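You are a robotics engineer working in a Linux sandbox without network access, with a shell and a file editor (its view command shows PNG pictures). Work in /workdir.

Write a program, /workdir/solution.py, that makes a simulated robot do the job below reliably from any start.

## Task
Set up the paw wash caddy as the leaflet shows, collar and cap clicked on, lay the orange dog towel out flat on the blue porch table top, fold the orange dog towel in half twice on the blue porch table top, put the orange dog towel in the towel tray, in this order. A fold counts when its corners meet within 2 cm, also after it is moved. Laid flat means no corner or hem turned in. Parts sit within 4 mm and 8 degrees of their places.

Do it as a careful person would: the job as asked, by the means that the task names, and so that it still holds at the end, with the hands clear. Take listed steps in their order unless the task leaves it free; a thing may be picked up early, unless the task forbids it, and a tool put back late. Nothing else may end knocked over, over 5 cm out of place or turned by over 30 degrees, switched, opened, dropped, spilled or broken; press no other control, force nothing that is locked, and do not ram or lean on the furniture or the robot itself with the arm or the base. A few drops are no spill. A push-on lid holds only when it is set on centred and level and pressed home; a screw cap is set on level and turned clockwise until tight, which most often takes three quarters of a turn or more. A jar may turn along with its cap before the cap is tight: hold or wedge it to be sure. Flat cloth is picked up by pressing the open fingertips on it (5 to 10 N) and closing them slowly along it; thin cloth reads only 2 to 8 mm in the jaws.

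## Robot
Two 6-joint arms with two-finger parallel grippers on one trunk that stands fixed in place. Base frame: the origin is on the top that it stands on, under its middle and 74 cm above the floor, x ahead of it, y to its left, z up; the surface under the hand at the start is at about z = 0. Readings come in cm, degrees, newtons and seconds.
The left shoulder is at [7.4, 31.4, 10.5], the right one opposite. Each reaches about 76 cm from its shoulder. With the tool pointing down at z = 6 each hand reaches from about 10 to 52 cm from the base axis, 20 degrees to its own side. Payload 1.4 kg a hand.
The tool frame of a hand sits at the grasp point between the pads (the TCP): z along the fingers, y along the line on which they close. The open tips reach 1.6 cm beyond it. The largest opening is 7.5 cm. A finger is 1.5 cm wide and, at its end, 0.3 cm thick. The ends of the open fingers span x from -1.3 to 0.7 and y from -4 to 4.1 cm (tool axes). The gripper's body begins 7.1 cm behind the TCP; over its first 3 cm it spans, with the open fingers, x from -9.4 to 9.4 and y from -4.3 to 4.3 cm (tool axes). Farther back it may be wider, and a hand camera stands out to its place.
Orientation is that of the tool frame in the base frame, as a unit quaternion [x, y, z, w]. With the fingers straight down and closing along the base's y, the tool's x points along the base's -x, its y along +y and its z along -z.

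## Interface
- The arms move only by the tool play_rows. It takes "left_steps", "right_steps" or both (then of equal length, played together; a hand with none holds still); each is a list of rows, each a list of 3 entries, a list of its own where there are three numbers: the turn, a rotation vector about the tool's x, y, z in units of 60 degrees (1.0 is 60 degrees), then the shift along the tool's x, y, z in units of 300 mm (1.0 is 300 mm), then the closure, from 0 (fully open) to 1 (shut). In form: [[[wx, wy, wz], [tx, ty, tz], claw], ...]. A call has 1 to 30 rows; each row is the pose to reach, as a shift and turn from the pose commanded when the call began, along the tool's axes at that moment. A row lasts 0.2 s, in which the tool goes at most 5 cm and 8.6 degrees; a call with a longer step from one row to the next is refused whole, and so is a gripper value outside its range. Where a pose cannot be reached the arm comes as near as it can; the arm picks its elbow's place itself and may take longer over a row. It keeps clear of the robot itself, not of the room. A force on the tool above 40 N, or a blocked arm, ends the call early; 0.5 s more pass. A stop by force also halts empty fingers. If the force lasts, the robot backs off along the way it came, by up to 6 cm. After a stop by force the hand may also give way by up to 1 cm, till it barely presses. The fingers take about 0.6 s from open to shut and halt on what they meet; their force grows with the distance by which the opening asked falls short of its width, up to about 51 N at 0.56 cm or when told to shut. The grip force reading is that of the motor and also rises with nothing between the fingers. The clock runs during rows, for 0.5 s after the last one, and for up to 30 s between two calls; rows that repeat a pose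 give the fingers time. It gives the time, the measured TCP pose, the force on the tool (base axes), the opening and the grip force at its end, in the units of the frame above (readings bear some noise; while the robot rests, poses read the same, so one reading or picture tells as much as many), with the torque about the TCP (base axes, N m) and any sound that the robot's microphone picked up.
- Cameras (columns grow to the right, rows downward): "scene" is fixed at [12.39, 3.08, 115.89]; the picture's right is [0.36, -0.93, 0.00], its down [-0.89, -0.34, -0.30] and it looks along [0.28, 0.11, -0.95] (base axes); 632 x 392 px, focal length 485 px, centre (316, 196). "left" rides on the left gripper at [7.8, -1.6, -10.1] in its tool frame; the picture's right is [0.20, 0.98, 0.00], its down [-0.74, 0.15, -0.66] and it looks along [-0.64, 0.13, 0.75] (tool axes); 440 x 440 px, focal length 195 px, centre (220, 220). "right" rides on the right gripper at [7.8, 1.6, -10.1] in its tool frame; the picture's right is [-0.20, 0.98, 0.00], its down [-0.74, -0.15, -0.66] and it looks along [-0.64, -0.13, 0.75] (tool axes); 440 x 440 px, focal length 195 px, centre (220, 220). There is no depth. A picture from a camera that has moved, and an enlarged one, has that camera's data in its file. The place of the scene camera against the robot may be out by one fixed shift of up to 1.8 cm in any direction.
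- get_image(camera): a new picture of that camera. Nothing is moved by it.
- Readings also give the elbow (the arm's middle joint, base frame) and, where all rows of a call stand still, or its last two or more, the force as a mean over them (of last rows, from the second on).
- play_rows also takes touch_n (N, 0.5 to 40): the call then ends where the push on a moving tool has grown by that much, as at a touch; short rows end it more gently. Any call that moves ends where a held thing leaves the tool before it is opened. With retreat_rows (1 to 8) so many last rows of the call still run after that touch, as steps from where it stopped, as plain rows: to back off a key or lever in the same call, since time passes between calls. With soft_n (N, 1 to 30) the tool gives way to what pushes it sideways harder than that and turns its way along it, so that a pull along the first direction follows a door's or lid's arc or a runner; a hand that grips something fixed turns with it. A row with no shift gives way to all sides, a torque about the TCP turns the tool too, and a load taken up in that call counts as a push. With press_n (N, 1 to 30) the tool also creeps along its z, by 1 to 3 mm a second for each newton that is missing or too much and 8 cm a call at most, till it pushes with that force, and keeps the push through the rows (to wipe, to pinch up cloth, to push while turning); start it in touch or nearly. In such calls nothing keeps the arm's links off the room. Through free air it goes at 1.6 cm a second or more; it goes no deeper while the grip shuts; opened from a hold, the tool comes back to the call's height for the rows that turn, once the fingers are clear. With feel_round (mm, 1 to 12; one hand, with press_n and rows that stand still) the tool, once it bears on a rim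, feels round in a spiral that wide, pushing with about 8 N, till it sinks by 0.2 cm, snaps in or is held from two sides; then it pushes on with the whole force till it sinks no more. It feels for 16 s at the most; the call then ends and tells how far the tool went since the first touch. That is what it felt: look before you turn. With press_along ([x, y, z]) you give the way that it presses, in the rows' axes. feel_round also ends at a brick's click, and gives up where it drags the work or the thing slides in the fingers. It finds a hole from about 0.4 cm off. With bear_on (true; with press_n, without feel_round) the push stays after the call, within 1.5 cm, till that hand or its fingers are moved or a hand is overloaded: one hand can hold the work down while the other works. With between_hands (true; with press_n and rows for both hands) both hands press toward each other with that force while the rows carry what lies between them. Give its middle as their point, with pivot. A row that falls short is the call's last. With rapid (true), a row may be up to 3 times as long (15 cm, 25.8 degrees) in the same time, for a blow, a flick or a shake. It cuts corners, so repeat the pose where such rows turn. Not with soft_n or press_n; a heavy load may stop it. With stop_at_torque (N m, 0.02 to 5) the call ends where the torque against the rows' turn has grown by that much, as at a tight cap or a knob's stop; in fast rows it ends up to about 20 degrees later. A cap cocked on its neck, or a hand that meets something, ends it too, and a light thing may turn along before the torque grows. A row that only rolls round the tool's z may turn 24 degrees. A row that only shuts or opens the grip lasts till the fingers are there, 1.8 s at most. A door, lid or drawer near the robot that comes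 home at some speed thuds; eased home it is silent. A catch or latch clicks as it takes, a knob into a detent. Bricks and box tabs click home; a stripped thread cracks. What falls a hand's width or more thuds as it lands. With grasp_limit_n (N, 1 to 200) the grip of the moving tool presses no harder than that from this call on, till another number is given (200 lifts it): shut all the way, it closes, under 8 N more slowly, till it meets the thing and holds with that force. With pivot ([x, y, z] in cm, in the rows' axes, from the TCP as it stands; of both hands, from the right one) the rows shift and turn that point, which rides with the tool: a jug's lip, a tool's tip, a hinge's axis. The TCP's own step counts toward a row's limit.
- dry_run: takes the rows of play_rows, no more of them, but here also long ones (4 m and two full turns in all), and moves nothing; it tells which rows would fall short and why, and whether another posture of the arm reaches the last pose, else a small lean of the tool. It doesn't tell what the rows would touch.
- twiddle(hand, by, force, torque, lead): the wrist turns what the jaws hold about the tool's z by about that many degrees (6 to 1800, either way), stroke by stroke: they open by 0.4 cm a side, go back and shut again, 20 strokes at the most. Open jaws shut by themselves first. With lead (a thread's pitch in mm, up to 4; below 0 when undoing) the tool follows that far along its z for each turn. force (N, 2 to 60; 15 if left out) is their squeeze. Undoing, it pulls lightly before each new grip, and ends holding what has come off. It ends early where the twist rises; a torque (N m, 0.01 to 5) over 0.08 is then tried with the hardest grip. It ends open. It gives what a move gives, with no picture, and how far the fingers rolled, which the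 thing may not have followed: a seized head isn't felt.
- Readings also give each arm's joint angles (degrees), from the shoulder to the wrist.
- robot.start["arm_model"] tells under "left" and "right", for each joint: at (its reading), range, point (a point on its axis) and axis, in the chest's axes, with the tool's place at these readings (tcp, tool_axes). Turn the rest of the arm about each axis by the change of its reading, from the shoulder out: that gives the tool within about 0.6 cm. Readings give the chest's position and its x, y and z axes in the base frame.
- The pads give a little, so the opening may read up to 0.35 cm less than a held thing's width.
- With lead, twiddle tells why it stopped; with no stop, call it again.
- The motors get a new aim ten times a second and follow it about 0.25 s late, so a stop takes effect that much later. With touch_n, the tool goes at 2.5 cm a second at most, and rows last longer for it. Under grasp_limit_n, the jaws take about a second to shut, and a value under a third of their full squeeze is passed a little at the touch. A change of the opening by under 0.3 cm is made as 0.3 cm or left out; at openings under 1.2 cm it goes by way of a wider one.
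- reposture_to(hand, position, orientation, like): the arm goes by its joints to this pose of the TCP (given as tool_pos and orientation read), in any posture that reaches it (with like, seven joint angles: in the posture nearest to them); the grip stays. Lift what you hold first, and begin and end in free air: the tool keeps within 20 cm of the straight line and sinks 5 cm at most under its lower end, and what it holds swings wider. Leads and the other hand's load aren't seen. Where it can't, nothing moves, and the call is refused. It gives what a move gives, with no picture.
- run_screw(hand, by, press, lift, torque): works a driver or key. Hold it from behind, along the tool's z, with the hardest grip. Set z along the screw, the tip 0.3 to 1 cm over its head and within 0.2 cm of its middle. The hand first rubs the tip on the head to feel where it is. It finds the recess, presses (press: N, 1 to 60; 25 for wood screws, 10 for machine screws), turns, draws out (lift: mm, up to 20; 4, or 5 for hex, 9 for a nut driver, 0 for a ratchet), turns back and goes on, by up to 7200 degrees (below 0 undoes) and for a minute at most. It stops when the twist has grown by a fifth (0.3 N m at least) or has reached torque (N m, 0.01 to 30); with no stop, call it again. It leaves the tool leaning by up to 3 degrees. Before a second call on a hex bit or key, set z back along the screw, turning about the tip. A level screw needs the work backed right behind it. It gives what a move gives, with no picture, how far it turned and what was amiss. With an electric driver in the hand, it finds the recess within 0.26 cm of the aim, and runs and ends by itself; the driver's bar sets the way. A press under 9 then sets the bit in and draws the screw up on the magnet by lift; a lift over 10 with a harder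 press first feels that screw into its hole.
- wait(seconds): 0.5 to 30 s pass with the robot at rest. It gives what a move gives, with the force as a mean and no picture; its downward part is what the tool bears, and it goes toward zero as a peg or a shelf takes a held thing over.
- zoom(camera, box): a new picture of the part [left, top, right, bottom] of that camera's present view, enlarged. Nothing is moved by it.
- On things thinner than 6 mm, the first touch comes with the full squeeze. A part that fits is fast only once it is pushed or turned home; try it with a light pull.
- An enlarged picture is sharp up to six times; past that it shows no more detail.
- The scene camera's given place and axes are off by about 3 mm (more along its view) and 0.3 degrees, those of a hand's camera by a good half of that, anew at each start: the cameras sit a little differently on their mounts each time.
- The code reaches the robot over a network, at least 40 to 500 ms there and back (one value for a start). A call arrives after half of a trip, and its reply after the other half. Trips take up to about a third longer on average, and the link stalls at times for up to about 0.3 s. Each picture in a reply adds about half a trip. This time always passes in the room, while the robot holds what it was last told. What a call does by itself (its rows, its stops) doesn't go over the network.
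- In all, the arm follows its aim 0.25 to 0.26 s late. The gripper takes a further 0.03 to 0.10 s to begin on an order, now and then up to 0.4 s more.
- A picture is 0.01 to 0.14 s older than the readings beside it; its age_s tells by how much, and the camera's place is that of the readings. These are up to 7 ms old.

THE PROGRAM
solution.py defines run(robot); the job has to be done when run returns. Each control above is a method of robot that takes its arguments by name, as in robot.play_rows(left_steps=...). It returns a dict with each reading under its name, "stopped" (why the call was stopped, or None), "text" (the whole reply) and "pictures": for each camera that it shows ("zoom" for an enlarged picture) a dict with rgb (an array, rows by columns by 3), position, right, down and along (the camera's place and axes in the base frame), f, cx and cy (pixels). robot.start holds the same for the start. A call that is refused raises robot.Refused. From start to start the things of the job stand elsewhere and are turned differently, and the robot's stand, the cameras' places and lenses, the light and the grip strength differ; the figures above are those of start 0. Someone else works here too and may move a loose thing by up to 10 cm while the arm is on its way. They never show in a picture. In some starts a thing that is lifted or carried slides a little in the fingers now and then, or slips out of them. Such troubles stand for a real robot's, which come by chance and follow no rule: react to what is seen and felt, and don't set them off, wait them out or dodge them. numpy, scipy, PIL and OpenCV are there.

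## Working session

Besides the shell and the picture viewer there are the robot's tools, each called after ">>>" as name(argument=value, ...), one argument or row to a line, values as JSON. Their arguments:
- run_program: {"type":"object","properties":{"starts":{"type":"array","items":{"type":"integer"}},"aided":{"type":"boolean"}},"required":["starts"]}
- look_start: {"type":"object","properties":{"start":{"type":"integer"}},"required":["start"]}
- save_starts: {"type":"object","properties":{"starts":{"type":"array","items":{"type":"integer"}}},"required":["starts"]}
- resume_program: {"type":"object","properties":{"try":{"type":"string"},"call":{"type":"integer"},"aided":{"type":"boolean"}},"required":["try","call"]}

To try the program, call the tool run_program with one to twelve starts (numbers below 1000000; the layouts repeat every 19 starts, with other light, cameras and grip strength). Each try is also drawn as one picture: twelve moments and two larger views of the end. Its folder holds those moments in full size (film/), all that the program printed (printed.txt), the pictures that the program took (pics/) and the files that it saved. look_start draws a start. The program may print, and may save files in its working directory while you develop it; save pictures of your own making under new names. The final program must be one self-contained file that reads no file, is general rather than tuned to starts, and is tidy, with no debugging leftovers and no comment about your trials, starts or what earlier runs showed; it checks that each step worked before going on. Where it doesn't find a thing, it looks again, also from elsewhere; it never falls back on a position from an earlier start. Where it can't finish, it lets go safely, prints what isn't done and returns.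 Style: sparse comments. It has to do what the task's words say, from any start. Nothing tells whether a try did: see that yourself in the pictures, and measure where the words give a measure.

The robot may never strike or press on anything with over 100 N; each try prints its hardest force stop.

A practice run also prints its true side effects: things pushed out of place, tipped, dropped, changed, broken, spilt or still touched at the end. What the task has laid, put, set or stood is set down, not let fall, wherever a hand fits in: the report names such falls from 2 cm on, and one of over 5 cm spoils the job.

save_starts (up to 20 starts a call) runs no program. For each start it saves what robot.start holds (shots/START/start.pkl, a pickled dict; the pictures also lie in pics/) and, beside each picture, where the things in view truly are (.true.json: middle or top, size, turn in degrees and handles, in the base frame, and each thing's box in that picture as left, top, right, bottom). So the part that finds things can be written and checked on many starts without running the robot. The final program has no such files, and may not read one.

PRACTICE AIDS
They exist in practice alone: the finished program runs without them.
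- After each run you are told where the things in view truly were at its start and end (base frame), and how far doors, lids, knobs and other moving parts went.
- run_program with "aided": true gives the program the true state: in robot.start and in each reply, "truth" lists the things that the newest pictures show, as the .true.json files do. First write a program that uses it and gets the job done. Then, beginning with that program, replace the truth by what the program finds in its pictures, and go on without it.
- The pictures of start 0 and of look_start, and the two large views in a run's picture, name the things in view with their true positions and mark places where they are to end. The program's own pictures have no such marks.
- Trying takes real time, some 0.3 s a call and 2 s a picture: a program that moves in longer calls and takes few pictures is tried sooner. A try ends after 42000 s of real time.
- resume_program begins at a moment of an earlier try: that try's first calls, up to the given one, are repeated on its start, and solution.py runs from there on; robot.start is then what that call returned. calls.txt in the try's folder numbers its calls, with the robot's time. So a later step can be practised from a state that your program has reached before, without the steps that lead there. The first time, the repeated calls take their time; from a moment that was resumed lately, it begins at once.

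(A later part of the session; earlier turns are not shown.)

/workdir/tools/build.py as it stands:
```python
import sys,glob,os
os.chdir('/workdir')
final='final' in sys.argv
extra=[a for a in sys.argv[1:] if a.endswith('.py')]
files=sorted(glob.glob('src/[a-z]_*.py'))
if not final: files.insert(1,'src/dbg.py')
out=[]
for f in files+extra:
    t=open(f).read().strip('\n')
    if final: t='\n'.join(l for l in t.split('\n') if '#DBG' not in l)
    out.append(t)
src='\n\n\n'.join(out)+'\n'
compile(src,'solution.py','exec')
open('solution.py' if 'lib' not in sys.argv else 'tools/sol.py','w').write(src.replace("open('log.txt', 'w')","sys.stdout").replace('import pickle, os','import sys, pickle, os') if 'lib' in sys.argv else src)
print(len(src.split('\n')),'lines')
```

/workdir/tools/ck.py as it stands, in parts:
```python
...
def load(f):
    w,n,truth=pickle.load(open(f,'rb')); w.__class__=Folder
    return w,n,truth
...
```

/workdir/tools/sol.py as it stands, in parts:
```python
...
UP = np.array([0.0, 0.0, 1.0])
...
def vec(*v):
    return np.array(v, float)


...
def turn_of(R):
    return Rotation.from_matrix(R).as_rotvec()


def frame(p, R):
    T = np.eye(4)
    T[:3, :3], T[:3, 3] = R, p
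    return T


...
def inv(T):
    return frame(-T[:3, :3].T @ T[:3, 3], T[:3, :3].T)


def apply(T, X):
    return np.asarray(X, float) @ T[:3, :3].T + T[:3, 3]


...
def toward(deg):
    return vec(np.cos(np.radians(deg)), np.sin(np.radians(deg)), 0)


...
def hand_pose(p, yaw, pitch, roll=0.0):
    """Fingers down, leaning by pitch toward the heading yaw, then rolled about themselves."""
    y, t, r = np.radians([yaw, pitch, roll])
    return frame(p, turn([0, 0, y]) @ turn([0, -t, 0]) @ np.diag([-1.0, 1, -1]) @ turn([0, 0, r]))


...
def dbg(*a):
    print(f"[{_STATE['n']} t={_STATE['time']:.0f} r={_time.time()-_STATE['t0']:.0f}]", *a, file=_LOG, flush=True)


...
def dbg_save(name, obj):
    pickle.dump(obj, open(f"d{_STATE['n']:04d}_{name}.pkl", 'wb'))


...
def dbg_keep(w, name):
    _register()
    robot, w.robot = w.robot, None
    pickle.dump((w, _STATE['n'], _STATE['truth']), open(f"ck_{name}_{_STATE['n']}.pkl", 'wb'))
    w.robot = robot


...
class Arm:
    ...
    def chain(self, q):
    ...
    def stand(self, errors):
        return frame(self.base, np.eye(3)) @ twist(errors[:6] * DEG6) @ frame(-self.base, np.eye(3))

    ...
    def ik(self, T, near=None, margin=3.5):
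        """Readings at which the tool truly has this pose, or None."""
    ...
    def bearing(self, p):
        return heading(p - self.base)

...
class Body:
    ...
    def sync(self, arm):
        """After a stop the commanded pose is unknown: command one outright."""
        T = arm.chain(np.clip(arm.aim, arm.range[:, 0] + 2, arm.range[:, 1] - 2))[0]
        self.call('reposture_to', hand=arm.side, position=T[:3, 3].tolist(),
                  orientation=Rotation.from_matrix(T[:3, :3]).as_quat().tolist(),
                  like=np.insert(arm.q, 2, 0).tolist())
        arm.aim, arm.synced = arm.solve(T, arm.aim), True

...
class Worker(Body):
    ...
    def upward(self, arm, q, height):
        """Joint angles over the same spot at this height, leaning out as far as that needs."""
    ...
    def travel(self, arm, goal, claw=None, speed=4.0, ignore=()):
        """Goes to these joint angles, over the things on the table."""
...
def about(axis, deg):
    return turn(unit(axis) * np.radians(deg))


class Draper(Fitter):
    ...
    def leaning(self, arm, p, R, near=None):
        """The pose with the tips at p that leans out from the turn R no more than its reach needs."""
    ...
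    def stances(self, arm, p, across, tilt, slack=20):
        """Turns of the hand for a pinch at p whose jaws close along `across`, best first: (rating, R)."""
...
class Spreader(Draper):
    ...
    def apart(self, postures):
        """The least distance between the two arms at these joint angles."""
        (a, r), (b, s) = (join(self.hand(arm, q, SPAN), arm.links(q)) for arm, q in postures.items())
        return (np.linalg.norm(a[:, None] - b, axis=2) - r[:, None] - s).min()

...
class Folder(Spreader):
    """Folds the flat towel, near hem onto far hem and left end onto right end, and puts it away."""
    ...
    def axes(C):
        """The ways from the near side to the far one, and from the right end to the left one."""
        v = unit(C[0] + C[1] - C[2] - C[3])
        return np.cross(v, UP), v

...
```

```bash
cd /workdir && cat src/n_fit.py
```

```text
# For each part: what it goes on, the height of its foot there, and the height at which it enters.
SEATS = {'washer': (None, CADDY_FLOOR, CADDY_TOP), 'liner': ('washer', 0.3, 8.2), 'collar': ('washer', 6.85, 8.2),
         'soap': (None, CADDY_FLOOR, CADDY_TOP), 'brush': (None, CADDY_FLOOR, CADDY_TOP),
         'balm': (None, CADDY_FLOOR, CADDY_TOP), 'cap': ('balm', 5.8, 7.5)}
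LIDS = ('collar', 'cap')
SQUEEZE = {'liner': 11, 'cap': 30}
LEAN = {'collar': 8.0, 'cap': 5.0}
SCAN_SPOTS = [(-35, 23, 19, 14), (0, 21, 19, 14), (40, 23, 19, 14), (25, 34, 19, 20), (-20, 34, 19, 20)]


class Fitter(Worker):
    """Puts the caddy's parts together with the left hand."""

    def __init__(self, robot):
        super().__init__(robot)
        self.places = {}
        self.held = None
        self.squash = 0.0
        self.done = []

    def note(self, name, T):
        part = PARTS[name]
        self.places[name] = T
        self.posts[name] = (T[0, 3], T[1, 3], part.radius, T[2, 3] + part.height)

    def forget(self, name):
        self.places.pop(name, None)
        self.posts.pop(name, None)

    def blockers(self):
        return join(self.robot_balls(), *[PARTS[name].balls(T) for name, T in self.places.items()])

    def loose(self):
        return [name for name in PARTS if name not in self.filled and not (self.held and self.held[0] == name)]

    def hold(self, name, grip):
        self.held = name and (name, grip)
        self.load[self.left] = PARTS[name].balls(grip) if name else NOTHING

    def mask(self, *but):
        """A test for points hidden by the robot, the caddy or parts other than these."""
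        balls = join(*[b for arm in self.arms for b in (self.hand(arm, loaded=False), arm.links())])
        others = {name: T for name, T in self.places.items() if name not in but}
        if self.held and self.held[0] not in but:
            others[self.held[0]] = self.left.pose() @ self.held[1]

        def test(view, X):
            out = hidden(view, X, balls)
            for name, T in others.items():
                if np.linalg.norm(T[:2, 3] - X[:, :2].mean(0)) < 25:
                    out |= PARTS[name].covers(T, view.eye, X, 0.15)
            way = view.eye - X
            at = apply(inv(self.caddy), X + way * ((CADDY_TOP - X[:, 2]) / way[:, 2])[:, None])
            return out | (X[:, 2] < CADDY_TOP + 0.1) & (np.abs(at[:, :2]).max(1) < CADDY_SIDE / 2 + 0.3)
        return test

    @staticmethod
    def ends(name, T):
        return apply(T, [(0, 0, 0), (0, 0, PARTS[name].height)])

    def overview(self):
        return [self.evidence(None, grid((20, 58), (y - 19, y + 19), 19, 5.0), 2) for y in (14, 48)]

    def scan(self):
        """Finds every loose part, with the scene camera and the left hand's camera."""
        arm = self.left
        for attempt in range(3):
            self.posts['unknown'] = PARTS_BLANKET
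            views = []
            for bearing, radius, height, pitch in SCAN_SPOTS:
                bearing += (0, 14, -14)[attempt]
                self.travel(arm, arm.ik(hand_pose(arm.base + radius * toward(bearing) + height * UP, bearing, pitch)))
                views.append(self.evidence(arm))
            self.park([arm], PARTS_AREA)
            views += self.overview()
            for name in self.filled:
                for e in views:
                    e.explain(PARTS[name], self.places[name])
            spots = grid((18, 62), (-12, 72), 0.6)
            spots = spots[np.abs(apply(inv(self.caddy), spots)[:, :2]).max(1) > CADDY_SIDE / 2 + 0.5]
            missing = []
            for name in self.loose():
                self.forget(name)
                spot, score = search_standing(views, PARTS[name], spots)
                dbg('scan', name, spot, round(score, 2))  #DBG
                if score < 0.55 - 0.08 * attempt:
                    missing.append(name)
                    continue
                self.note(name, upright(spot))
                for e in views:
                    e.explain(PARTS[name], self.places[name])
            self.posts['towel'] = carve(views, 'towel', (20, 64), (-26, 30), 8)
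            self.fence_caddy()
            if not missing:
                del self.posts['unknown']
                return
        raise Failed('not found: ' + ', '.join(missing))

    def fence_caddy(self):
        self.posts['caddy'] = np.c_[apply(self.caddy, grid((-6, 6), (-6, 6), 2))[:, :2], [(1.8, CADDY_TOP)] * 49]
        for name in self.filled:
            self.note(name, upright(self.seat(name)[0]))

    def undisturbed(self):
        """Tells if no loose part is seen to be missing from its place."""
        views = self.overview() + [self.evidence(self.left)]
        for name in self.loose():
            own = [copy.copy(e) for e in views]
            for e in own:
                e.free = e.free.copy()
                for other, T in self.places.items():
                    if other != name:
                        e.explain(PARTS[other], T)
            score, seen = rate_all(own, PARTS[name], np.eye(3), self.places[name][:3, 3] + grid((-0.6, 0.6), (-0.6, 0.6), 0.6))
            if seen.min() > 0.5 and score.max() < 0.2:
                dbg('gone', name, score.max(), seen.min())  #DBG
                return False
        return True

    def seat(self, name):
        """Where a part's foot is to end, and the height at which it enters."""
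        base, depth, rim = SEATS[name]
        if base is None:
            return apply(self.caddy, HOLES[name][:2] + (depth,)), rim
        return apply(self.places[base], depth * UP), self.places[base][2, 3] + rim

    @staticmethod
    def span(name):
        return min(OPEN, 2 * PARTS[name].radius + 1.8)

    @staticmethod
    def stance(foot, yaw, lean=0.0):
        """The pose of a part that faces along yaw, with its foot swung ahead by lean."""
        return frame(foot, turn([0, 0, np.radians(yaw)]) @ turn([0, -np.radians(lean), 0]))

    @staticmethod
    def grip_pose(name, pitch):
        """The hand's pose in the axes of the part; the pads' lowest corners come to lie by its axis."""
        part, t = PARTS[name], np.radians(pitch)
        back = 0.8 * (1.6 * np.sin(t) - 0.5 * np.cos(t))
        return hand_pose(vec(-back, 0, part.grip), 0, pitch)

    def grasps(self, name, foot, grip, lift, ignore, lean=0, margin=6):
        """Ways for the hand to hold a part that stands at `foot`, best first: (rating, yaw)."""
        arm, out = self.left, []
        others = join(NOTHING, *[PARTS[other].balls(T) for other, T in self.places.items() if other not in ignore])
        for swing in range(-100, 101, 10):
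            yaw = arm.bearing(foot) + swing
            q = arm.ik(self.stance(foot, yaw) @ grip, margin=margin * (3 if lean > 0 else 1))
            high = None if q is None else arm.ik(self.stance(foot + lift * UP, yaw, lean) @ grip, q, margin=margin - 1)
            if high is not None:
                path = [q, (q + high) / 2, high]
                room = self.clear(arm, path, self.span(name), ignore + ['towel'])
                room = min(room, self.clear(arm, path, self.span(name), ignore) + 1.0)
                hides = hidden(self.cameras['left'].at(arm.camera(q)), foot + PARTS[name].skin[0], others).mean()
                out.append((min(room, 1.5) - 3 * max(0, 0.5 - room) - 0.006 * abs(swing) - 1.5 * hides, yaw))
        return sorted(out, reverse=True)

    def ways_in(self, name, grip, margin=6):
        foot, rim = self.seat(name)
        base = [SEATS[name][0], 'liner'] if SEATS[name][0] else []
        return self.grasps(name, foot, grip, rim - foot[2] + 2.0, [name] + base, LEAN.get(name, -11.0), margin)

    def plan(self, name):
        """The pitch and heading of the hand for taking a part, so that it can also set it in."""
        options = []
        for pitch in range(20, 49, 4):
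            take = self.grasps(name, self.places[name][:3, 3], self.grip_pose(name, pitch), 5, [name])
            put = take and self.ways_in(name, self.grip_pose(name, pitch - 2))
            if put:
                options.append((take[0][0] + put[0][0] - 0.02 * pitch, pitch, take[0][1]))
        if not options:
            raise Failed(f'the {name} is out of reach')
        dbg('plan', name, np.array(max(options)))  #DBG
        return max(options)[1:]

    def sight_part(self, name, reach=0.0):
        """Looks at a part on the table with the hand's camera. Notes its pose and tells if it is there."""
        part, T = PARTS[name], self.places[name]
        e = self.evidence(self.left, self.ends(name, T), part.radius + 1 + reach)
        for other, place in self.places.items():
            if other != name and np.linalg.norm(place[:2, 3] - e.view.eye[:2]) < np.linalg.norm(T[:2, 3] - e.view.eye[:2]):
                e.explain(PARTS[other], place)
        if reach:
            T = upright(search_standing([e], part, T[:3, 3] + grid((-reach, reach), (-reach, reach), 0.3))[0])
        T, matched, _ = fit_part(e.view, part, T, (1, 1, 0.05, 0, 0, 0), self.mask(name))
        score = rate_all([e], part, np.eye(3), T[None, :3, 3])[0][0]
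        dbg('see', name, T[:3, 3] - self.places[name][:3, 3], round(matched, 2), round(score, 2))  #DBG
        dbg_part('see_' + name, e.view, [(part, T)])  #DBG
        if matched < 0.45 or score < (0.25 if reach else 0.05):
            return False
        self.note(name, T)
        return True

    def holds(self):
        return bool(self.held) and self.left.claw > 0.9 and self.left.opening > PARTS[self.held[0]].width - 1.0

    def sight_held(self):
        """Fits the held part anew, as it may have slid or swung in the fingers."""
        arm, (name, grip) = self.left, self.held
        part, T = PARTS[name], arm.pose() @ grip
        if not self.holds():
            raise Failed(f'the {name} slipped out of the fingers')
        e = self.evidence(arm, self.ends(name, T), part.radius + 2)
        centre, guesses = apply(T, part.grip * UP), []
        slides = grid((-1.5, 1.5), (-2.4, 2.4), 0.3)[:, [0, 2, 1]]
        for swing in range(-42, 43, 3):
            R = T[:3, :3] @ turn([0, np.radians(swing), 0])
            spots = centre + (slides - part.grip * UP) @ R.T
            score = rate_all([e], part, R, spots)[0] - 0.01 * np.linalg.norm(slides, axis=1) - 0.001 * abs(swing)
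            guesses.append((score.max(), frame(spots[score.argmax()], R)))
        mask, slid = self.mask(name), max(guesses, key=lambda g: g[0])[1]
        fits = [fit_part(e.view, part, G, (play, 0.03, play, 0.3, 3, 0), mask, 0.5, self.squash)
                for G, play in ((T, 0.03), (T, 0.4), (slid, 0.4))]
        now = fits[np.argmax([f[1] for f in fits] - vec(0, 0.06, 0.08))][0]
        D = inv(T) @ now  #DBG
        dbg('held', name, D[:3, 3], tilt(D), np.array([f[1] for f in fits]), 'true', dbg_off(self, name, now))  #DBG
        dbg_part('held_' + name, e.view, [(part, now)])  #DBG
        self.hold(name, inv(arm.pose()) @ now)

    def take(self, name, wary):
        """Takes a standing part and lifts it."""
        arm, part = self.left, PARTS[name]
        pitch, yaw = self.plan(name)

        def grasp(above=0.0):
            return self.stance(self.places[name][:3, 3] * [1, 1, 0] + above * UP, yaw) @ self.grip_pose(name, pitch)

        above = min(5.0, part.height - part.grip + 3.2)
        self.travel(arm, arm.ik(grasp(above), margin=2), 1 - self.span(name) / OPEN)
        if not self.sight_part(name, 1.5) or wary and not self.undisturbed():
            raise Failed('a part was moved')
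        self.move(arm, grasp(above), grasp(1.0), speed=1.5)
        for attempt in range(3):
            self.arrive(arm, grasp(), UP)
            if not self.sight_part(name) and wary:
                raise Failed(f'the {name} was moved')
            off = apply(inv(grasp()), arm.pose()[:3, 3])
            dbg('at grasp', off, gap(arm.pose(), grasp())[1])  #DBG
            if abs(off[1]) < 0.2 and np.linalg.norm(off) < 0.35:
                break
        self.grip(arm, 0, 1, grasp_limit_n=SQUEEZE.get(name, 40))
        dbg('grip', arm.opening, part.width, _STATE['reply']['left_gripper_force'])  #DBG
        if abs(arm.opening - part.width) > 0.9:
            raise Failed(f'the fingers missed the {name}')
        T = self.stance(self.places[name][:3, 3], yaw)
        view = self.look(arm, self.ends(name, T), part.radius + 1)
        T, matched, self.squash = fit_part(view, part, T, (0.5, 0.5, 0.06, 0.7, 0.7, 4 if name in SQUEEZE else 1), self.mask(name))
        dbg('gripped', T[:3, 3] - self.places[name][:3, 3], tilt(T), round(matched, 2), round(self.squash, 1), dbg_off(self, name, T))  #DBG
        dbg_part('gripped_' + name, view, [(part, T)])  #DBG
        self.hold(name, inv(arm.pose()) @ T)
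        self.forget(name)
        self.move(arm, shifted(arm.pose(), 3 * UP), speed=1.5)
        self.sight_held()

    def aim_at(self, name):
        """One look at the held part and its seat. Gives the seat as the hand's camera has it."""
        arm, base = self.left, SEATS[name][0]
        foot, rim = self.seat(name)
        self.sight_held()
        if base is None:
            view = self.look(arm, self.outline('caddy'), 1)
            C, _, matched = fit_mark(view, self.marks['caddy'], self.caddy, self.blockers(), (0.6, 0.6, 0.3, 0.5, 0.5, 1))
            seen = apply(C, HOLES[name][:2] + (CADDY_TOP,))
            dbg_part('caddy', view, [(self.marks['caddy'], C)])  #DBG
        else:
            view = self.look(arm, self.ends(base, self.places[base]), PARTS[base].radius + 1)
            B, matched, _ = fit_part(view, PARTS[base], self.places[base], (0.5, 0.5, 0.1, 0.3, 0.3, 0), self.mask(base))
            seen = apply(B, SEATS[name][2] * UP)
            dbg_part('base', view, [(PARTS[base], B)])  #DBG
        dbg('seat', seen - [foot[0], foot[1], rim], round(matched, 2))  #DBG
        if matched < 0.3:
            raise Failed(f'the place for the {name} is not where it was')
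        return seen

    def put(self, name):
        arm, part = self.left, PARTS[name]
        foot, rim = self.seat(name)
        mouth, depth = vec(foot[0], foot[1], rim), rim - foot[2]
        ways = self.ways_in(name, inv(self.held[1]), 5) or self.ways_in(name, inv(self.held[1]), 3)
        if not ways:
            self.set_down()
            raise Failed(f'the place for the {name} is out of reach')
        yaw = ways[0][1]
        ahead = toward(yaw)
        lean = LEAN.get(name, -11.0)

        def tool(height, forward=0.0, lean=0.0):
            """The hand's pose for the part's foot at this height over the mouth, its foot swung ahead by lean."""
            return self.stance(mouth + height * UP + forward * ahead, yaw, lean) @ inv(self.held[1])

        def offset():
            off = (arm.pose() @ self.held[1])[:3, 3] - mouth
            return vec(off @ ahead, off @ np.cross(UP, ahead), off[2])

        dip = part.radius * np.sin(np.radians(abs(lean)))
        start = 1.2 * (name == 'collar') + 0.7 + dip
        self.travel(arm, arm.ik(tool(start + 1.2, -0.15, lean), margin=2))
        mouth = self.aim_at(name)
        self.heard = ''
        for attempt in range(4):
            for _ in range(4):
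                self.arrive(arm, tool(start, -0.12, lean), UP)
                mouth = self.aim_at(name)
                dbg('hover', offset(), tilt(arm.pose() @ self.held[1]))  #DBG
                if abs(offset()[0] + 0.12) < 0.15 and abs(offset()[1]) < 0.1:
                    break
            inside = min(1.5, depth - 0.2)
            for poses in ([tool(dip, -0.12, lean), tool(-dip - 0.2, 0.15, lean)], [tool(-inside, 0.1, 0.3 * lean * (name not in LIDS))]):
                self.move(arm, *poses, speed=0.6)
                dbg('in', offset(), tilt(arm.pose() @ self.held[1]), arm.aim - arm.q)  #DBG
            self.sight_held()
            dbg('entered?', offset(), tilt(arm.pose() @ self.held[1]))  #DBG
            if offset()[2] < -0.55 * inside:
                break
            self.move(arm, shifted(arm.pose(), (start + 0.5 - offset()[2]) * UP), speed=1.0)
        else:
            raise Failed(f'the {name} does not go in')
        low = -depth - 0.2 + 1.3 * (name == 'liner')
        self.move(arm, tool(max(low, -inside - 1)), tool(low), speed=0.8)
        self.sight_held()
        dbg('in', offset(), tilt(arm.pose() @ self.held[1]), 'want', low)  #DBG
        if name in LIDS:
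            self.press(mouth)
            dbg('in', offset(), tilt(arm.pose() @ self.held[1]), 'want', -depth)  #DBG
        self.filled.append(name)
        self.release(foot)
        view = self.look(arm, self.ends(name, self.places[name]), part.radius + 1)
        S, matched, _ = fit_part(view, part, self.places[name], (0.4, 0.4, 0.4, 2, 2, 0), self.mask(name))
        dbg('SEATED', name, S[:3, 3] - foot, tilt(S), round(matched, 2), self.heard, dbg_off(self, name, upright(foot)))  #DBG
        dbg_part('seated_' + name, view, [(part, S)])  #DBG

    def press(self, point):
        """Presses straight down at a point, ever harder, till something clicks."""
        arm = self.left
        T, rest, trim = arm.pose(), arm.aim.copy(), 0
        for force in range(4, 41, 4):
            now = arm.pose()
            off = np.r_[(T[:3, 3] - now[:3, 3]) * [1, 1, 0], np.degrees(turn_of(T[:3, :3] @ now[:3, :3].T))]
            trim = trim + 0.5 * np.linalg.solve(arm.jacobian(arm.q, now[:3, 3]), off)
            aim = rest + trim + arm.strain(arm.q, point, -force * UP)
            reply = self.play({arm: self.split(arm, [aim], 1.0)})
            dbg('press', force, arm.pose()[:3, 3] - T[:3, 3], gap(T, arm.pose())[1], arm.force, arm.aim - arm.q, self.heard)  #DBG
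            if 'snap' in self.heard or 'click' in self.heard or reply['stopped']:
                break
        self.play({arm: self.split(arm, [arm.q.copy()], 1.5)})

    def set_down(self):
        """Stands the held part on a free spot of the table."""
        arm, (name, grip) = self.left, self.held
        spots = grid((26, 41), (14, 56), 3)
        posts = np.vstack([post for key, post in self.posts.items() if key != 'unknown'])
        room = (np.hypot(*(spots[:, None, :2] - posts[:, :2]).T).T - posts[:, 2]).min(1)
        options = [(way[0] + 0.2 * min(room[k], 9), way[1], k) for k in np.argsort(-room)[:12]
                   for way in self.grasps(name, spots[k], inv(grip), 4, [name, 'unknown'])[:1]]
        if not options:
            raise Failed(f'there is no room to set the {name} down')
        _, yaw, k = max(options)
        self.travel(arm, arm.ik(self.stance(spots[k] + 4 * UP, yaw) @ inv(grip)))
        self.sight_held()
        self.move(arm, *[self.stance(spots[k] + z * UP, yaw) @ inv(self.held[1]) for z in (1.5, -0.2)], speed=0.8)
        self.release(spots[k])

    def release(self, foot):
        arm, (name, grip) = self.left, self.held
        self.note(name, upright(np.r_[(arm.pose() @ grip)[:2, 3], foot[2]]))
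        self.grip(arm, self.span(name), 3)
        self.hold(None, None)
        self.move(arm, shifted(arm.pose(), (PARTS[name].height - PARTS[name].grip + 3) * UP), speed=1.5)

    def recover(self):
        """Lifts the hand clear and finds out anew where things are."""
        arm = self.left
        if not arm.synced:
            self.sync(arm)
        if not self.holds():
            self.hold(None, None)
            self.grip(arm, min(OPEN, max(arm.opening + 1.5, 4)))
        self.follow(arm, [self.upward(arm, arm.q, h) for h in np.linspace(arm.pose()[2, 3], 19, 8)], 2.0)
        self.posts['unknown'] = PARTS_BLANKET
        self.park([arm], PARTS_AREA)
        if self.moved('caddy'):
            self.fence_caddy()
        if self.held:
            del self.posts['unknown']
        else:
            self.scan()

    def assemble(self):
        self.scan()
        for name in PARTS:
            for attempt in range(5):
                try:
                    if not self.held:
                        self.take(name, attempt == 0)
                    self.put(name)
                    break
                except Failed as why:
                    dbg('FAILED', name, why)  #DBG
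                    dbg_img('failed', self.look(self.left).rgb)  #DBG
                    dbg_keep(self, 'failed')  #DBG
                    if name in self.filled:
                        break
                    if attempt == 4:
                        raise
                    self.recover()
```

```bash
cd /workdir && ls runs/043_start43/ck_* | tail -4; ls runs/043_start48/ck_*;  cat tools/ck.py; grep -A7 "^\[138[0-9]" runs/043_start43/log.txt | cut -c1-250 | head -30; grep -B8 -A3 "^\[809" runs/043_start48/log.txt | cut -c1-250 | head -30; python3 - <<'E'
import pickle
s=pickle.load(open('shots/0/start.pkl','rb'))
import json
m=s['arm_model']['left']
for k,v in m.items(): print(k,v)
E
```

```text
runs/043_start43/ck_spread_934.pkl
runs/043_start43/ck_spread_958.pkl
runs/043_start43/ck_spread_974.pkl
runs/043_start43/ck_spread_991.pkl
runs/043_start48/ck_both_311.pkl
runs/043_start48/ck_flat_559.pkl
runs/043_start48/ck_flat_719.pkl
runs/043_start48/ck_half_594.pkl
runs/043_start48/ck_half_754.pkl
runs/043_start48/ck_quarter_624.pkl
runs/043_start48/ck_quarter_784.pkl
runs/043_start48/ck_spread_317.pkl
runs/043_start48/ck_spread_340.pkl
runs/043_start48/ck_spread_362.pkl
runs/043_start48/ck_spread_381.pkl
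runs/043_start48/ck_spread_400.pkl
runs/043_start48/ck_spread_419.pkl
runs/043_start48/ck_spread_441.pkl
runs/043_start48/ck_spread_461.pkl
runs/043_start48/ck_spread_480.pkl
runs/043_start48/ck_spread_500.pkl
runs/043_start48/ck_spread_519.pkl
runs/043_start48/ck_spread_539.pkl
runs/043_start48/ck_spread_627.pkl
runs/043_start48/ck_spread_643.pkl
runs/043_start48/ck_spread_659.pkl
runs/043_start48/ck_spread_679.pkl
runs/043_start48/ck_spread_699.pkl
runs/043_start48/ck_spread_791.pkl
runs/043_start48/ck_spread_807.pkl
import sys, types, pickle, json, glob, os
sys.path.insert(0,'/workdir/tools')
import sol
from sol import *
from PIL import Image
m=types.ModuleType('<run_path>'); m.__dict__.update(vars(sol)); sys.modules['<run_path>']=m
def load(f):
    w,n,truth=pickle.load(open(f,'rb')); w.__class__=Folder
    return w,n,truth
def pic(f):
    d=json.load(open(f[:-4]+'.json'))
    return d,np.array(Image.open(f).convert('RGB'))
def pics(run):
    calls=[int(l.split()[0]) for l in open(run+'/calls.txt') if l[0].isdigit() and l.split()[3] in('zoom','get_image')]
    files=sorted(glob.glob(run+'/pics/*.png'),key=lambda f:int(os.path.basename(f).split('_')[0]))
    files=[f for f in files if int(os.path.basename(f).split('_')[0])>0]
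    return calls,files
def view_of(f,T):
    d,rgb=pic(f); d['rgb']=rgb
    return View.of(d).at(T)
[1380 t=2508 r=6226]    reply play_rows None {'right hand out of reach, approached as far as the arm can': 'row 16 (row 16: the arm would meet the other arm; short by 1.3 cm and 8.0 degrees)'}
[1380 t=2508 r=6226] FAILED the right hand was stopped on its way: out of reach
[1381 t=2509 r=6226] travel left [22.99 30.   22.  ] height None room 3.1 2.0
[1384 t=2515 r=6230] travel right [ 22.99 -30.    22.  ] height None room 3.9 2.0
[1386 t=2519 r=6232] TOWEL flat [[45.2, 19.9, 0.3], [18.9, 19.0, 0.3], [20.7, -21.4, 0.4], [47.5, -21.5, 0.7]] top 1.1
[1386 t=2519 r=6232] travel left [22.99 30.   22.  ] height None room 9.9 2.0
[1387 t=2520 r=6233] travel right [ 22.99 -30.    22.  ] height None room 9.9 2.0
[1389 t=2521 r=6234] towel [[45.2, 19.9, 0.3], [18.9, 19.0, 0.3], [20.7, -21.4, 0.4], [47.5, -21.5, 0.7]] open 0.97 top 1.1
[1389 t=2521 r=6234] flat? [[18.6, 19.5], [45.0, 20.4], [47.0, -21.4], [20.1, -21.0]] [-0.95 -0.37 -0.85  0.49] 0.28 0.54 0.989
[1389 t=2521 r=6234] travel left [18.82 17.74 10.76] height None room 2.8 2.0
[1390 t=2525 r=6237] travel right [ 20.13 -19.22  10.76] height None room 2.8 2.0
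[1391 t=2529 r=6239]    reply play_rows None {'right hand out of reach, approached as far as the arm can': 'row 15 (row 15: the arm would meet the other arm; short by 0.3 cm and 2.0 degrees)'}
[1391 t=2529 r=6239] FAILED the right hand was stopped on its way: out of reach
[1392 t=2530 r=6239] travel left [22.99 30.   22.  ] height None room 3.1 2.0
[1395 t=2536 r=6243] travel right [ 22.99 -30.    22.  ] height None room 3.9 2.0
[1397 t=2540 r=6245] TOWEL flat [[45.2, 19.9, 0.3], [18.9, 19.0, 0.3], [20.7, -21.4, 0.4], [47.5, -21.5, 0.7]] top 1.1
[1397 t=2540 r=6245] travel left [22.99 30.   22.  ] height None room 9.9 2.0
[801 t=1447 r=3211] stretch 11.9 10.9 -3.1 2.8 0.71 0.28
[804 t=1460 r=3319] travel left [30.   29.99 22.  ] height None room 7.3 2.0
[805 t=1463 r=3321] travel right [ 21.43 -48.4   22.  ] height None room 6.1 2.0
[807 t=1467 r=3325] towel [[38.0, -5.7, 0.7], [38.0, -8.5, 1.6], [29.9, 5.6, 1.4], [36.7, -4.2, 1.7]] open 0.27 top 4.6
[807 t=1467 r=3325] flat? [[16.3, 2.8], [27.1, 11.4], [38.3, -8.2], [28.0, -14.7]] [-15.11 -13.49 -20.26 -18.84] 0.47 0.32 0.27
[807 t=1467 r=3328] pair 3.0 [38.05 -8.3   0.  ] [16.6  2.5  0. ] 24.015463768164047 toward
[807 t=1467 r=3328] travel left [22.76  2.25 10.6 ] height None room 3.5 2.0
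[808 t=1475 r=3333] travel right [35.2  -7.22 10.6 ] height None room 3.5 2.0
[809 t=1479 r=3336]    reply play_rows None {'right hand out of reach, approached as far as the arm can': 'row 20 (row 20: the arm would meet the other arm; short by 0.5 cm and 1.0 degrees)'}
[809 t=1479 r=3336] FAILED the right hand was stopped on its way: out of reach
[810 t=1481 r=3337] travel left [21.41 37.17 22.  ] height None room 4.3 2.0
[811 t=1482 r=3338]    reply play_rows None {'left hand out of reach, approached as far as the arm can': 'row 1 (row 1: the arm would meet the other arm; short by 2.3 cm and 2.0 degrees)'}
[811 t=1482 r=3338] STOPPED the left hand was stopped on its way: out of reach
at [-45.05, 4.81, 0.0, 98.65, 77.06, 90.6, -44.29]
range [[-148.0, 173.0], [-88.0, 118.0], [0.0, 0.0], [2.0, 175.0], [-88.0, 88.0], [2.0, 178.0], [-118.0, 118.0]]
point [[6.0, 30.0, -4.09], [7.41, 31.41, 0.0], [7.41, 31.41, 0.0], [8.98, 32.98, 26.31], [26.8, 50.83, 26.44], [29.54, 53.58, 19.01], [26.7, 50.79, 15.51]]
axis [[0.0, 0.0, -1.0], [-0.7077, 0.7065, 0.0], [0.0, 0.0, 0.0], [-0.7077, 0.7065, 0.0], [-0.7077, 0.7065, 0.0], [0.7065, 0.7077, -0.0092], [0.0139, -0.0009, 0.9999]]
slides [False, False, False, False, False, False, False]
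tcp [22.12, 50.74, 2.47]
tool_axes [[-0.9998, -0.0132, 0.0139], [-0.0132, 0.9999, 0.0011], [-0.0139, 0.0009, -0.9999]]
```

```bash
cd /workdir && python3 tools/build.py lib && ls runs/043_start43/ck_flat* | tail -3 && cat > /tmp/t6.py <<'E'
import sys; sys.path.insert(0,'/workdir/tools')
from ck import *
import glob
f=sorted(glob.glob('runs/043_start43/ck_flat_13*'))[-1]
w,n,t=load(f)
C=np.c_[[[18.6, 19.5], [45.0, 20.4], [47.0, -21.4], [20.1, -21.0]],np.zeros(4)]
u,v=w.axes(C); qs={}
for arm,c in((w.left,C[0]),(w.right,C[3])):
    al=-arm.out*v
    R=w.stances(arm,c+2.4*al,-u,17)[0][1]
    p=c+2.4*u+2.4*al
    T=w.leaning(arm,vec(p[0],p[1],9)-u*1.75,R); q=arm.ik(T); qs[arm]=q
    print(q, T[:3,3], 'z',T[:3,2],'x',T[:3,0]); print(apply(arm.stand(arm.errors),arm.chain(q)[1]))
print(w.apart(qs))
E
python3 /tmp/t6.py
```

```text
2495 lines
runs/043_start43/ck_flat_1444.pkl
runs/043_start43/ck_flat_1455.pkl
runs/043_start43/ck_flat_469.pkl
[ 65.22  -4.02 117.77  76.29 113.51 -13.38] [18.79 17.72 10.76] z [ 0.27  0.29 -0.92] x [-0.12  0.96  0.26]
[[ 4.8  30.52  6.25]
 [ 5.56 28.7  10.35]
 [ 4.23 30.34 36.67]
 [14.77  7.81 32.48]
 [16.02  5.46 24.52]
 [15.48 10.1  22.02]]
[ 67.13 -10.44 122.15  70.65 111.38 -24.27] [ 20.14 -19.21  10.76] z [ 0.29 -0.26 -0.92] x [-0.04 -0.96  0.26]
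[[  7.45 -30.34   6.18]
 [  8.19 -28.49  10.27]
 [  6.08 -32.86  36.22]
 [ 15.81  -9.85  32.81]
 [ 17.3   -6.49  25.26]
 [ 16.93 -10.76  22.14]]
3.201601491867434
```

```bash
cd /workdir && cat > /tmp/exp.py <<'EOF'
def steps(arm, path):
    back = inv(arm.chain(arm.aim)[0])
    return [[(np.degrees(turn_of(D[:3, :3])) / 60).tolist(), (D[:3, 3] / 30).tolist(), 0.5] for D in [back @ arm.chain(q)[0] for q in path]]
def run(robot):
    w = Folder(robot); rng = np.random.default_rng(int(robot.start['left_tool_pos'][0] * 100))
    for arm in w.arms:
        arm.aim = w.upward(arm, arm.q, arm.read[2, 3] + 1.5); w.sync(arm)
    for arm in w.arms:
        w.travel(arm, arm.ik(hand_pose(arm.base + 24 * toward(0) + 22 * UP, 0, 32)))
    out = []
    def goal(arm, one):
        while True:
            if one:
                b = rng.uniform(-75, 50) * arm.out; p = arm.base + rng.uniform(9, 28) * toward(b) + rng.uniform(1, 26) * UP
            else:
                p = vec(rng.uniform(18, 50), arm.out * rng.uniform(-3, 14), rng.choice([1.5, 1.5, 10, 25])); b = arm.bearing(p)
            R = about(toward(rng.uniform(0, 360)), rng.uniform(0, 20)) @ about(np.cross(toward(b), UP), rng.uniform(-5, 50)) @ hand_pose(p, b + rng.uniform(-105, 105), 0)[:3, :3]
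            q = arm.ik(frame(p, R), margin=6)
            if q is not None: return q
    for k in range(260):
        arms = [w.arms[k % 2]] if k % 4 < 2 else w.arms
        paths = {}
        for arm in arms:
            q = goal(arm, len(arms) == 1)
            paths[arm.side] = [arm.aim + t * (q - arm.aim) for t in np.linspace(0, 1, 31)[1:] ** 0.7]
        try:
            r = robot.dry_run(**{a.side + '_steps': steps(a, paths[a.side]) for a in arms})
        except robot.Refused as e:
            dbg('refused', e); continue
        if k < 12: dbg(k, {x: y for x, y in r.items() if x != 'pictures'})
        out.append((paths, {x: y for x, y in r.items() if x != 'pictures'}))
    dbg_keep(w, 'dry'); dbg_save('dry', out)
EOF
python3 tools/build.py /tmp/exp.py
```

```text
2529 lines
```

>>> run_program(
  starts=[46,47,48],
  aided=true,
)

```text
start 46: the program ran to its end; ended at 31 s after 264 calls; force stops 0; side effects: none; picture: runs/049_start46/film.png
truly, at the start (base frame, cm): paw washer middle [29.6, 36.6, 4.1], turned 116.0 degrees; paw soap middle [26.7, 13.5, 5.0], turned -80.0 degrees; paw balm stick middle [53.1, 17.7, 3.8], turned 39.0 degrees; mud brush middle [54.9, 43.9, 3.5], turned 88.0 degrees; bristle liner middle [32.2, 25.1, 4.5], turned 146.0 degrees; splash collar middle [46.8, 47.0, 1.4], turned -30.0 degrees; balm cap middle [34.8, 51.2, 1.1], turned 0.0 degrees; orange dog towel middle [40.7, -4.8, 2.3], its own corners [[45.6, -6.3, 0.3], [50.5, 3.1, 0.3], [45.6, -3.2, 4.6], [35.5, -21.3, 1.9]], 26% lying open; blue porch table top top [57.5, 0.0, 0.0], turned -180.0 degrees; tray top [40.0, -35.0, 0.4], turned -90.0 degrees; towel tray middle [40.0, -35.0, 1.5], turned -90.0 degrees; paw wash caddy middle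 [50.0, 29.5, 1.5], turned -90.0 degrees
truly, at the end (base frame, cm): paw washer middle [29.6, 36.6, 4.1], turned 116.0 degrees; paw soap middle [26.7, 13.5, 5.0], turned -80.0 degrees; paw balm stick middle [53.1, 17.7, 3.8], turned 39.0 degrees; mud brush middle [54.9, 43.9, 3.5], turned 88.0 degrees; bristle liner middle [32.2, 25.1, 4.5], turned 146.0 degrees; splash collar middle [46.8, 47.0, 1.4], turned -30.0 degrees; balm cap middle [34.8, 51.2, 1.1], turned 0.0 degrees; orange dog towel middle [40.7, -4.8, 2.3], its own corners [[45.6, -6.3, 0.3], [50.5, 3.1, 0.3], [45.6, -3.2, 4.6], [35.5, -21.3, 1.9]], 26% lying open; blue porch table top top [57.5, 0.0, 0.0], turned -180.0 degrees; tray top [40.0, -35.0, 0.4], turned -90.0 degrees; towel tray middle [40.0, -35.0, 1.5], turned -90.0 degrees; paw wash caddy middle [50.0, 29.5, 1.5], turned -90.0 degrees

start 47: the program ran to its end; ended at 30 s after 264 calls; force stops 0; side effects: none; picture: runs/049_start47/film.png
truly, at the start (base frame, cm): paw washer middle [26.9, 17.6, 4.1], turned 14.0 degrees; paw soap middle [30.8, 28.3, 5.0], turned -26.0 degrees; paw balm stick middle [27.2, 35.5, 3.8], turned -86.0 degrees; mud brush middle [35.9, 49.8, 3.5], turned 65.0 degrees; bristle liner middle [33.9, 37.1, 4.5], turned 29.0 degrees; splash collar middle [41.3, 14.7, 1.4], turned -109.0 degrees; balm cap middle [36.0, 55.3, 1.1], turned 32.0 degrees; orange dog towel middle [45.0, -5.2, 2.2], its own corners [[49.2, -7.7, 0.3], [55.3, 0.5, 0.3], [50.0, -4.5, 4.6], [37.1, -21.6, 1.5]], 28% lying open; blue porch table top top [57.5, 0.0, 0.0], turned -180.0 degrees; tray top [40.0, -35.0, 0.4], turned -90.0 degrees; towel tray middle [40.0, -35.0, 1.5], turned -90.0 degrees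; paw wash caddy middle [50.0, 29.5, 1.5], turned -90.0 degrees
truly, at the end (base frame, cm): paw washer middle [26.9, 17.6, 4.1], turned 14.0 degrees; paw soap middle [30.8, 28.3, 5.0], turned -26.0 degrees; paw balm stick middle [27.2, 35.5, 3.8], turned -86.0 degrees; mud brush middle [35.9, 49.8, 3.5], turned 65.0 degrees; bristle liner middle [33.9, 37.1, 4.5], turned 29.0 degrees; splash collar middle [41.3, 14.7, 1.4], turned -109.0 degrees; balm cap middle [36.0, 55.3, 1.1], turned 32.0 degrees; orange dog towel middle [45.0, -5.2, 2.2], its own corners [[49.2, -7.7, 0.3], [55.3, 0.5, 0.3], [50.0, -4.5, 4.6], [37.1, -21.6, 1.5]], 28% lying open; blue porch table top top [57.5, 0.0, 0.0], turned -180.0 degrees; tray top [40.0, -35.0, 0.4], turned -90.0 degrees; towel tray middle [40.0, -35.0, 1.5], turned -90.0 degrees; paw wash caddy middle [50.0, 29.5, 1.5], turned -90.0 degrees

start 48: the program ran to its end; ended at 55 s after 264 calls; force stops 0; side effects: none; picture: runs/049_start48/film.png
truly, at the start (base frame, cm): paw washer middle [32.6, 27.6, 4.1], turned -110.0 degrees; paw soap middle [30.5, 18.6, 5.0], turned -151.0 degrees; paw balm stick middle [43.9, 9.7, 3.8], turned 4.0 degrees; mud brush middle [23.3, 20.6, 3.5], turned 19.0 degrees; bristle liner middle [31.7, 37.0, 4.5], turned 178.0 degrees; splash collar middle [43.8, 45.5, 1.4], turned -131.0 degrees; balm cap middle [28.9, 42.9, 1.1], turned -38.0 degrees; orange dog towel middle [46.2, 2.2, 2.3], its own corners [[49.8, 0.7, 0.3], [54.5, 10.8, 0.3], [49.2, 4.8, 5.5], [42.4, -12.4, 0.3]], 25% lying open; blue porch table top top [57.5, 0.0, 0.0], turned -180.0 degrees; tray top [40.0, -35.0, 0.4], turned -90.0 degrees; towel tray middle [40.0, -35.0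, 1.5], turned -90.0 degrees; paw wash caddy middle [50.0, 29.5, 1.5], turned -90.0 degrees; leaflet middle [74.1, 32.7, 13.3], turned -99.0 degrees
truly, at the end (base frame, cm): paw washer middle [32.6, 27.6, 4.1], turned -110.0 degrees; paw soap middle [30.5, 18.6, 5.0], turned -151.0 degrees; paw balm stick middle [43.9, 9.7, 3.8], turned 4.0 degrees; mud brush middle [23.3, 20.6, 3.5], turned 19.0 degrees; bristle liner middle [31.7, 37.0, 4.5], turned 178.0 degrees; splash collar middle [43.8, 45.5, 1.4], turned -131.0 degrees; balm cap middle [28.9, 42.9, 1.1], turned -38.0 degrees; orange dog towel middle [46.2, 2.2, 2.3], its own corners [[49.8, 0.7, 0.3], [54.5, 10.8, 0.3], [49.2, 4.8, 5.5], [42.4, -12.4, 0.3]], 25% lying open; blue porch table top top [57.5, 0.0, 0.0], turned -180.0 degrees; tray top [40.0, -35.0, 0.4], turned -90.0 degrees; towel tray middle [40.0, -35.0, 1.5], turned -90.0 degrees; paw wash caddy middle [50.0, 29.5, 1.5], turned -90.0 degrees
```

```bash
cd /workdir && tail -12 runs/049_start46/log.txt | cut -c1-500
```

```text
[4 t=7 r=4] 0 {'stopped': None, 'text': 'every row is in reach', 'every row is in reach': '', 'truth': [{'name': 'paw washer', 'centre': [29.6, 36.6, 4.1], 'size': [5.6, 5.6, 8.2], 'yaw': 116.0, 'tilt': 0, 'foot_top_z': [0.0, 8.2]}, {'name': 'paw soap', 'centre': [26.7, 13.5, 5.0], 'size': [3.8, 3.8, 10.0], 'yaw': -80.0, 'tilt': 0, 'foot_top_z': [0.0, 10.0]}, {'name': 'paw balm stick', 'centre': [53.1, 17.7, 3.8], 'size': [2.6, 2.6, 7.5], 'yaw': 39.0, 'tilt': 0, 'foot_top_z': [0.0, 7.5]}, {'name
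[4 t=7 r=4] 1 {'stopped': None, 'text': 'every row is in reach', 'every row is in reach': '', 'truth': [{'name': 'paw washer', 'centre': [29.6, 36.6, 4.1], 'size': [5.6, 5.6, 8.2], 'yaw': 116.0, 'tilt': 0, 'foot_top_z': [0.0, 8.2]}, {'name': 'paw soap', 'centre': [26.7, 13.5, 5.0], 'size': [3.8, 3.8, 10.0], 'yaw': -80.0, 'tilt': 0, 'foot_top_z': [0.0, 10.0]}, {'name': 'paw balm stick', 'centre': [53.1, 17.7, 3.8], 'size': [2.6, 2.6, 7.5], 'yaw': 39.0, 'tilt': 0, 'foot_top_z': [0.0, 7.5]}, {'name
[4 t=7 r=4] 2 {'stopped': None, 'text': 'every row is in reach', 'every row is in reach': '', 'truth': [{'name': 'paw washer', 'centre': [29.6, 36.6, 4.1], 'size': [5.6, 5.6, 8.2], 'yaw': 116.0, 'tilt': 0, 'foot_top_z': [0.0, 8.2]}, {'name': 'paw soap', 'centre': [26.7, 13.5, 5.0], 'size': [3.8, 3.8, 10.0], 'yaw': -80.0, 'tilt': 0, 'foot_top_z': [0.0, 10.0]}, {'name': 'paw balm stick', 'centre': [53.1, 17.7, 3.8], 'size': [2.6, 2.6, 7.5], 'yaw': 39.0, 'tilt': 0, 'foot_top_z': [0.0, 7.5]}, {'name
[4 t=7 r=5] 3 {'stopped': None, 'text': 'every row is in reach', 'every row is in reach': '', 'truth': [{'name': 'paw washer', 'centre': [29.6, 36.6, 4.1], 'size': [5.6, 5.6, 8.2], 'yaw': 116.0, 'tilt': 0, 'foot_top_z': [0.0, 8.2]}, {'name': 'paw soap', 'centre': [26.7, 13.5, 5.0], 'size': [3.8, 3.8, 10.0], 'yaw': -80.0, 'tilt': 0, 'foot_top_z': [0.0, 10.0]}, {'name': 'paw balm stick', 'centre': [53.1, 17.7, 3.8], 'size': [2.6, 2.6, 7.5], 'yaw': 39.0, 'tilt': 0, 'foot_top_z': [0.0, 7.5]}, {'name
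[4 t=7 r=5] 4 {'stopped': None, 'text': 'every row is in reach', 'every row is in reach': '', 'truth': [{'name': 'paw washer', 'centre': [29.6, 36.6, 4.1], 'size': [5.6, 5.6, 8.2], 'yaw': 116.0, 'tilt': 0, 'foot_top_z': [0.0, 8.2]}, {'name': 'paw soap', 'centre': [26.7, 13.5, 5.0], 'size': [3.8, 3.8, 10.0], 'yaw': -80.0, 'tilt': 0, 'foot_top_z': [0.0, 10.0]}, {'name': 'paw balm stick', 'centre': [53.1, 17.7, 3.8], 'size': [2.6, 2.6, 7.5], 'yaw': 39.0, 'tilt': 0, 'foot_top_z': [0.0, 7.5]}, {'name
[4 t=7 r=5] 5 {'stopped': None, 'text': 'every row is in reach', 'every row is in reach': '', 'truth': [{'name': 'paw washer', 'centre': [29.6, 36.6, 4.1], 'size': [5.6, 5.6, 8.2], 'yaw': 116.0, 'tilt': 0, 'foot_top_z': [0.0, 8.2]}, {'name': 'paw soap', 'centre': [26.7, 13.5, 5.0], 'size': [3.8, 3.8, 10.0], 'yaw': -80.0, 'tilt': 0, 'foot_top_z': [0.0, 10.0]}, {'name': 'paw balm stick', 'centre': [53.1, 17.7, 3.8], 'size': [2.6, 2.6, 7.5], 'yaw': 39.0, 'tilt': 0, 'foot_top_z': [0.0, 7.5]}, {'name
[4 t=7 r=5] 6 {'stopped': None, 'text': 'every row is in reach', 'every row is in reach': '', 'truth': [{'name': 'paw washer', 'centre': [29.6, 36.6, 4.1], 'size': [5.6, 5.6, 8.2], 'yaw': 116.0, 'tilt': 0, 'foot_top_z': [0.0, 8.2]}, {'name': 'paw soap', 'centre': [26.7, 13.5, 5.0], 'size': [3.8, 3.8, 10.0], 'yaw': -80.0, 'tilt': 0, 'foot_top_z': [0.0, 10.0]}, {'name': 'paw balm stick', 'centre': [53.1, 17.7, 3.8], 'size': [2.6, 2.6, 7.5], 'yaw': 39.0, 'tilt': 0, 'foot_top_z': [0.0, 7.5]}, {'name
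[4 t=7 r=5] 7 {'stopped': None, 'text': 'every row is in reach', 'every row is in reach': '', 'truth': [{'name': 'paw washer', 'centre': [29.6, 36.6, 4.1], 'size': [5.6, 5.6, 8.2], 'yaw': 116.0, 'tilt': 0, 'foot_top_z': [0.0, 8.2]}, {'name': 'paw soap', 'centre': [26.7, 13.5, 5.0], 'size': [3.8, 3.8, 10.0], 'yaw': -80.0, 'tilt': 0, 'foot_top_z': [0.0, 10.0]}, {'name': 'paw balm stick', 'centre': [53.1, 17.7, 3.8], 'size': [2.6, 2.6, 7.5], 'yaw': 39.0, 'tilt': 0, 'foot_top_z': [0.0, 7.5]}, {'name
[4 t=7 r=5] 8 {'stopped': None, 'text': 'every row is in reach', 'every row is in reach': '', 'truth': [{'name': 'paw washer', 'centre': [29.6, 36.6, 4.1], 'size': [5.6, 5.6, 8.2], 'yaw': 116.0, 'tilt': 0, 'foot_top_z': [0.0, 8.2]}, {'name': 'paw soap', 'centre': [26.7, 13.5, 5.0], 'size': [3.8, 3.8, 10.0], 'yaw': -80.0, 'tilt': 0, 'foot_top_z': [0.0, 10.0]}, {'name': 'paw balm stick', 'centre': [53.1, 17.7, 3.8], 'size': [2.6, 2.6, 7.5], 'yaw': 39.0, 'tilt': 0, 'foot_top_z': [0.0, 7.5]}, {'name
[4 t=7 r=5] 9 {'stopped': None, 'text': 'every row is in reach', 'every row is in reach': '', 'truth': [{'name': 'paw washer', 'centre': [29.6, 36.6, 4.1], 'size': [5.6, 5.6, 8.2], 'yaw': 116.0, 'tilt': 0, 'foot_top_z': [0.0, 8.2]}, {'name': 'paw soap', 'centre': [26.7, 13.5, 5.0], 'size': [3.8, 3.8, 10.0], 'yaw': -80.0, 'tilt': 0, 'foot_top_z': [0.0, 10.0]}, {'name': 'paw balm stick', 'centre': [53.1, 17.7, 3.8], 'size': [2.6, 2.6, 7.5], 'yaw': 39.0, 'tilt': 0, 'foot_top_z': [0.0, 7.5]}, {'name
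[4 t=7 r=6] 10 {'stopped': None, 'text': 'every row is in reach', 'every row is in reach': '', 'truth': [{'name': 'paw washer', 'centre': [29.6, 36.6, 4.1], 'size': [5.6, 5.6, 8.2], 'yaw': 116.0, 'tilt': 0, 'foot_top_z': [0.0, 8.2]}, {'name': 'paw soap', 'centre': [26.7, 13.5, 5.0], 'size': [3.8, 3.8, 10.0], 'yaw': -80.0, 'tilt': 0, 'foot_top_z': [0.0, 10.0]}, {'name': 'paw balm stick', 'centre': [53.1, 17.7, 3.8], 'size': [2.6, 2.6, 7.5], 'yaw': 39.0, 'tilt': 0, 'foot_top_z': [0.0, 7.5]}, {'nam
[4 t=7 r=6] 11 {'stopped': None, 'text': 'every row is in reach', 'every row is in reach': '', 'truth': [{'name': 'paw washer', 'centre': [29.6, 36.6, 4.1], 'size': [5.6, 5.6, 8.2], 'yaw': 116.0, 'tilt': 0, 'foot_top_z': [0.0, 8.2]}, {'name': 'paw soap', 'centre': [26.7, 13.5, 5.0], 'size': [3.8, 3.8, 10.0], 'yaw': -80.0, 'tilt': 0, 'foot_top_z': [0.0, 10.0]}, {'name': 'paw balm stick', 'centre': [53.1, 17.7, 3.8], 'size': [2.6, 2.6, 7.5], 'yaw': 39.0, 'tilt': 0, 'foot_top_z': [0.0, 7.5]}, {'nam
```

```bash
cd /workdir && cat > /tmp/t7.py <<'E'
import sys; sys.path.insert(0,'/workdir/tools')
from ck import *
import glob,re,collections
data=[];texts=collections.Counter()
for d in sorted(glob.glob('runs/049_*')):
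    w,n,t=load(glob.glob(d+'/ck_dry*')[0]); out=pickle.load(open(glob.glob(d+'/d*dry.pkl')[0],'rb'))
    for paths,r in out:
        texts[re.sub(r'[\d.]+','#',r['text'])[:150]]+=1
        data.append((w,paths,r['text']))
for k,v in texts.most_common(8): print(v,k)
print([t for _,_,t in data if 'meet' in t][:3])
pickle.dump(data,open('/tmp/dry.pkl','wb'))
E
python3 /tmp/t7.py | cut -c1-1200
```

```text
674 every row is in reach
13 left hand would fall short: row #, #, # (row #: the arm would meet the other arm; short by # cm and # degrees; another posture of the arm reaches the 
13 left hand would fall short: row #, # (row #: the arm would meet the other arm; short by # cm and # degrees; another posture of the arm reaches the las
8 left hand would fall short: row # (row #: the arm would meet the other arm; short by # cm and # degrees; another posture of the arm reaches the last p
6 right hand would fall short: row #, #, #, #, #, #, #, #, #, #, #, # (row #: the arm would meet the robot's body; short by # cm and # degrees; no clear
5 left hand would fall short: row #, #, #, # (row #: the arm would meet the robot's body; short by # cm and # degrees; no clear posture reaches the last
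4 left hand would fall short: row # (row #: the arm would meet the robot's body; short by # cm and # degrees; no clear posture reaches the last pose fro
4 left hand would fall short: row #, # (row #: the arm would meet the robot's body; short by # cm and # degrees; no clear posture reaches the last pose 
["left hand would fall short: row 30 (row 30: the arm would meet the robot's body; short by 0.6 cm and 1.0 degrees; no clear posture reaches the last pose from here; it does with the tool turned by [-15.0, 0.0, -2.0] degrees about the base axes)", "left hand would fall short: row 13, 14, 15, 16, 17, 18, 19, 20, 21, 22, 23, 24, 25, 26, 27, 28, 29, 30 (row 13: the arm would meet the robot's body; short by 0.7 cm and 1.0 degrees; no clear posture reaches the last pose from here)", "right hand would fall short: row 29, 30 (row 29: the arm would meet the robot's body; short by 0.3 cm and 1.0 degrees; no clear posture reaches the last pose from here; it does with the tool turned by [-9.0, 10.0, -7.0] degrees about the base axes)"]
```

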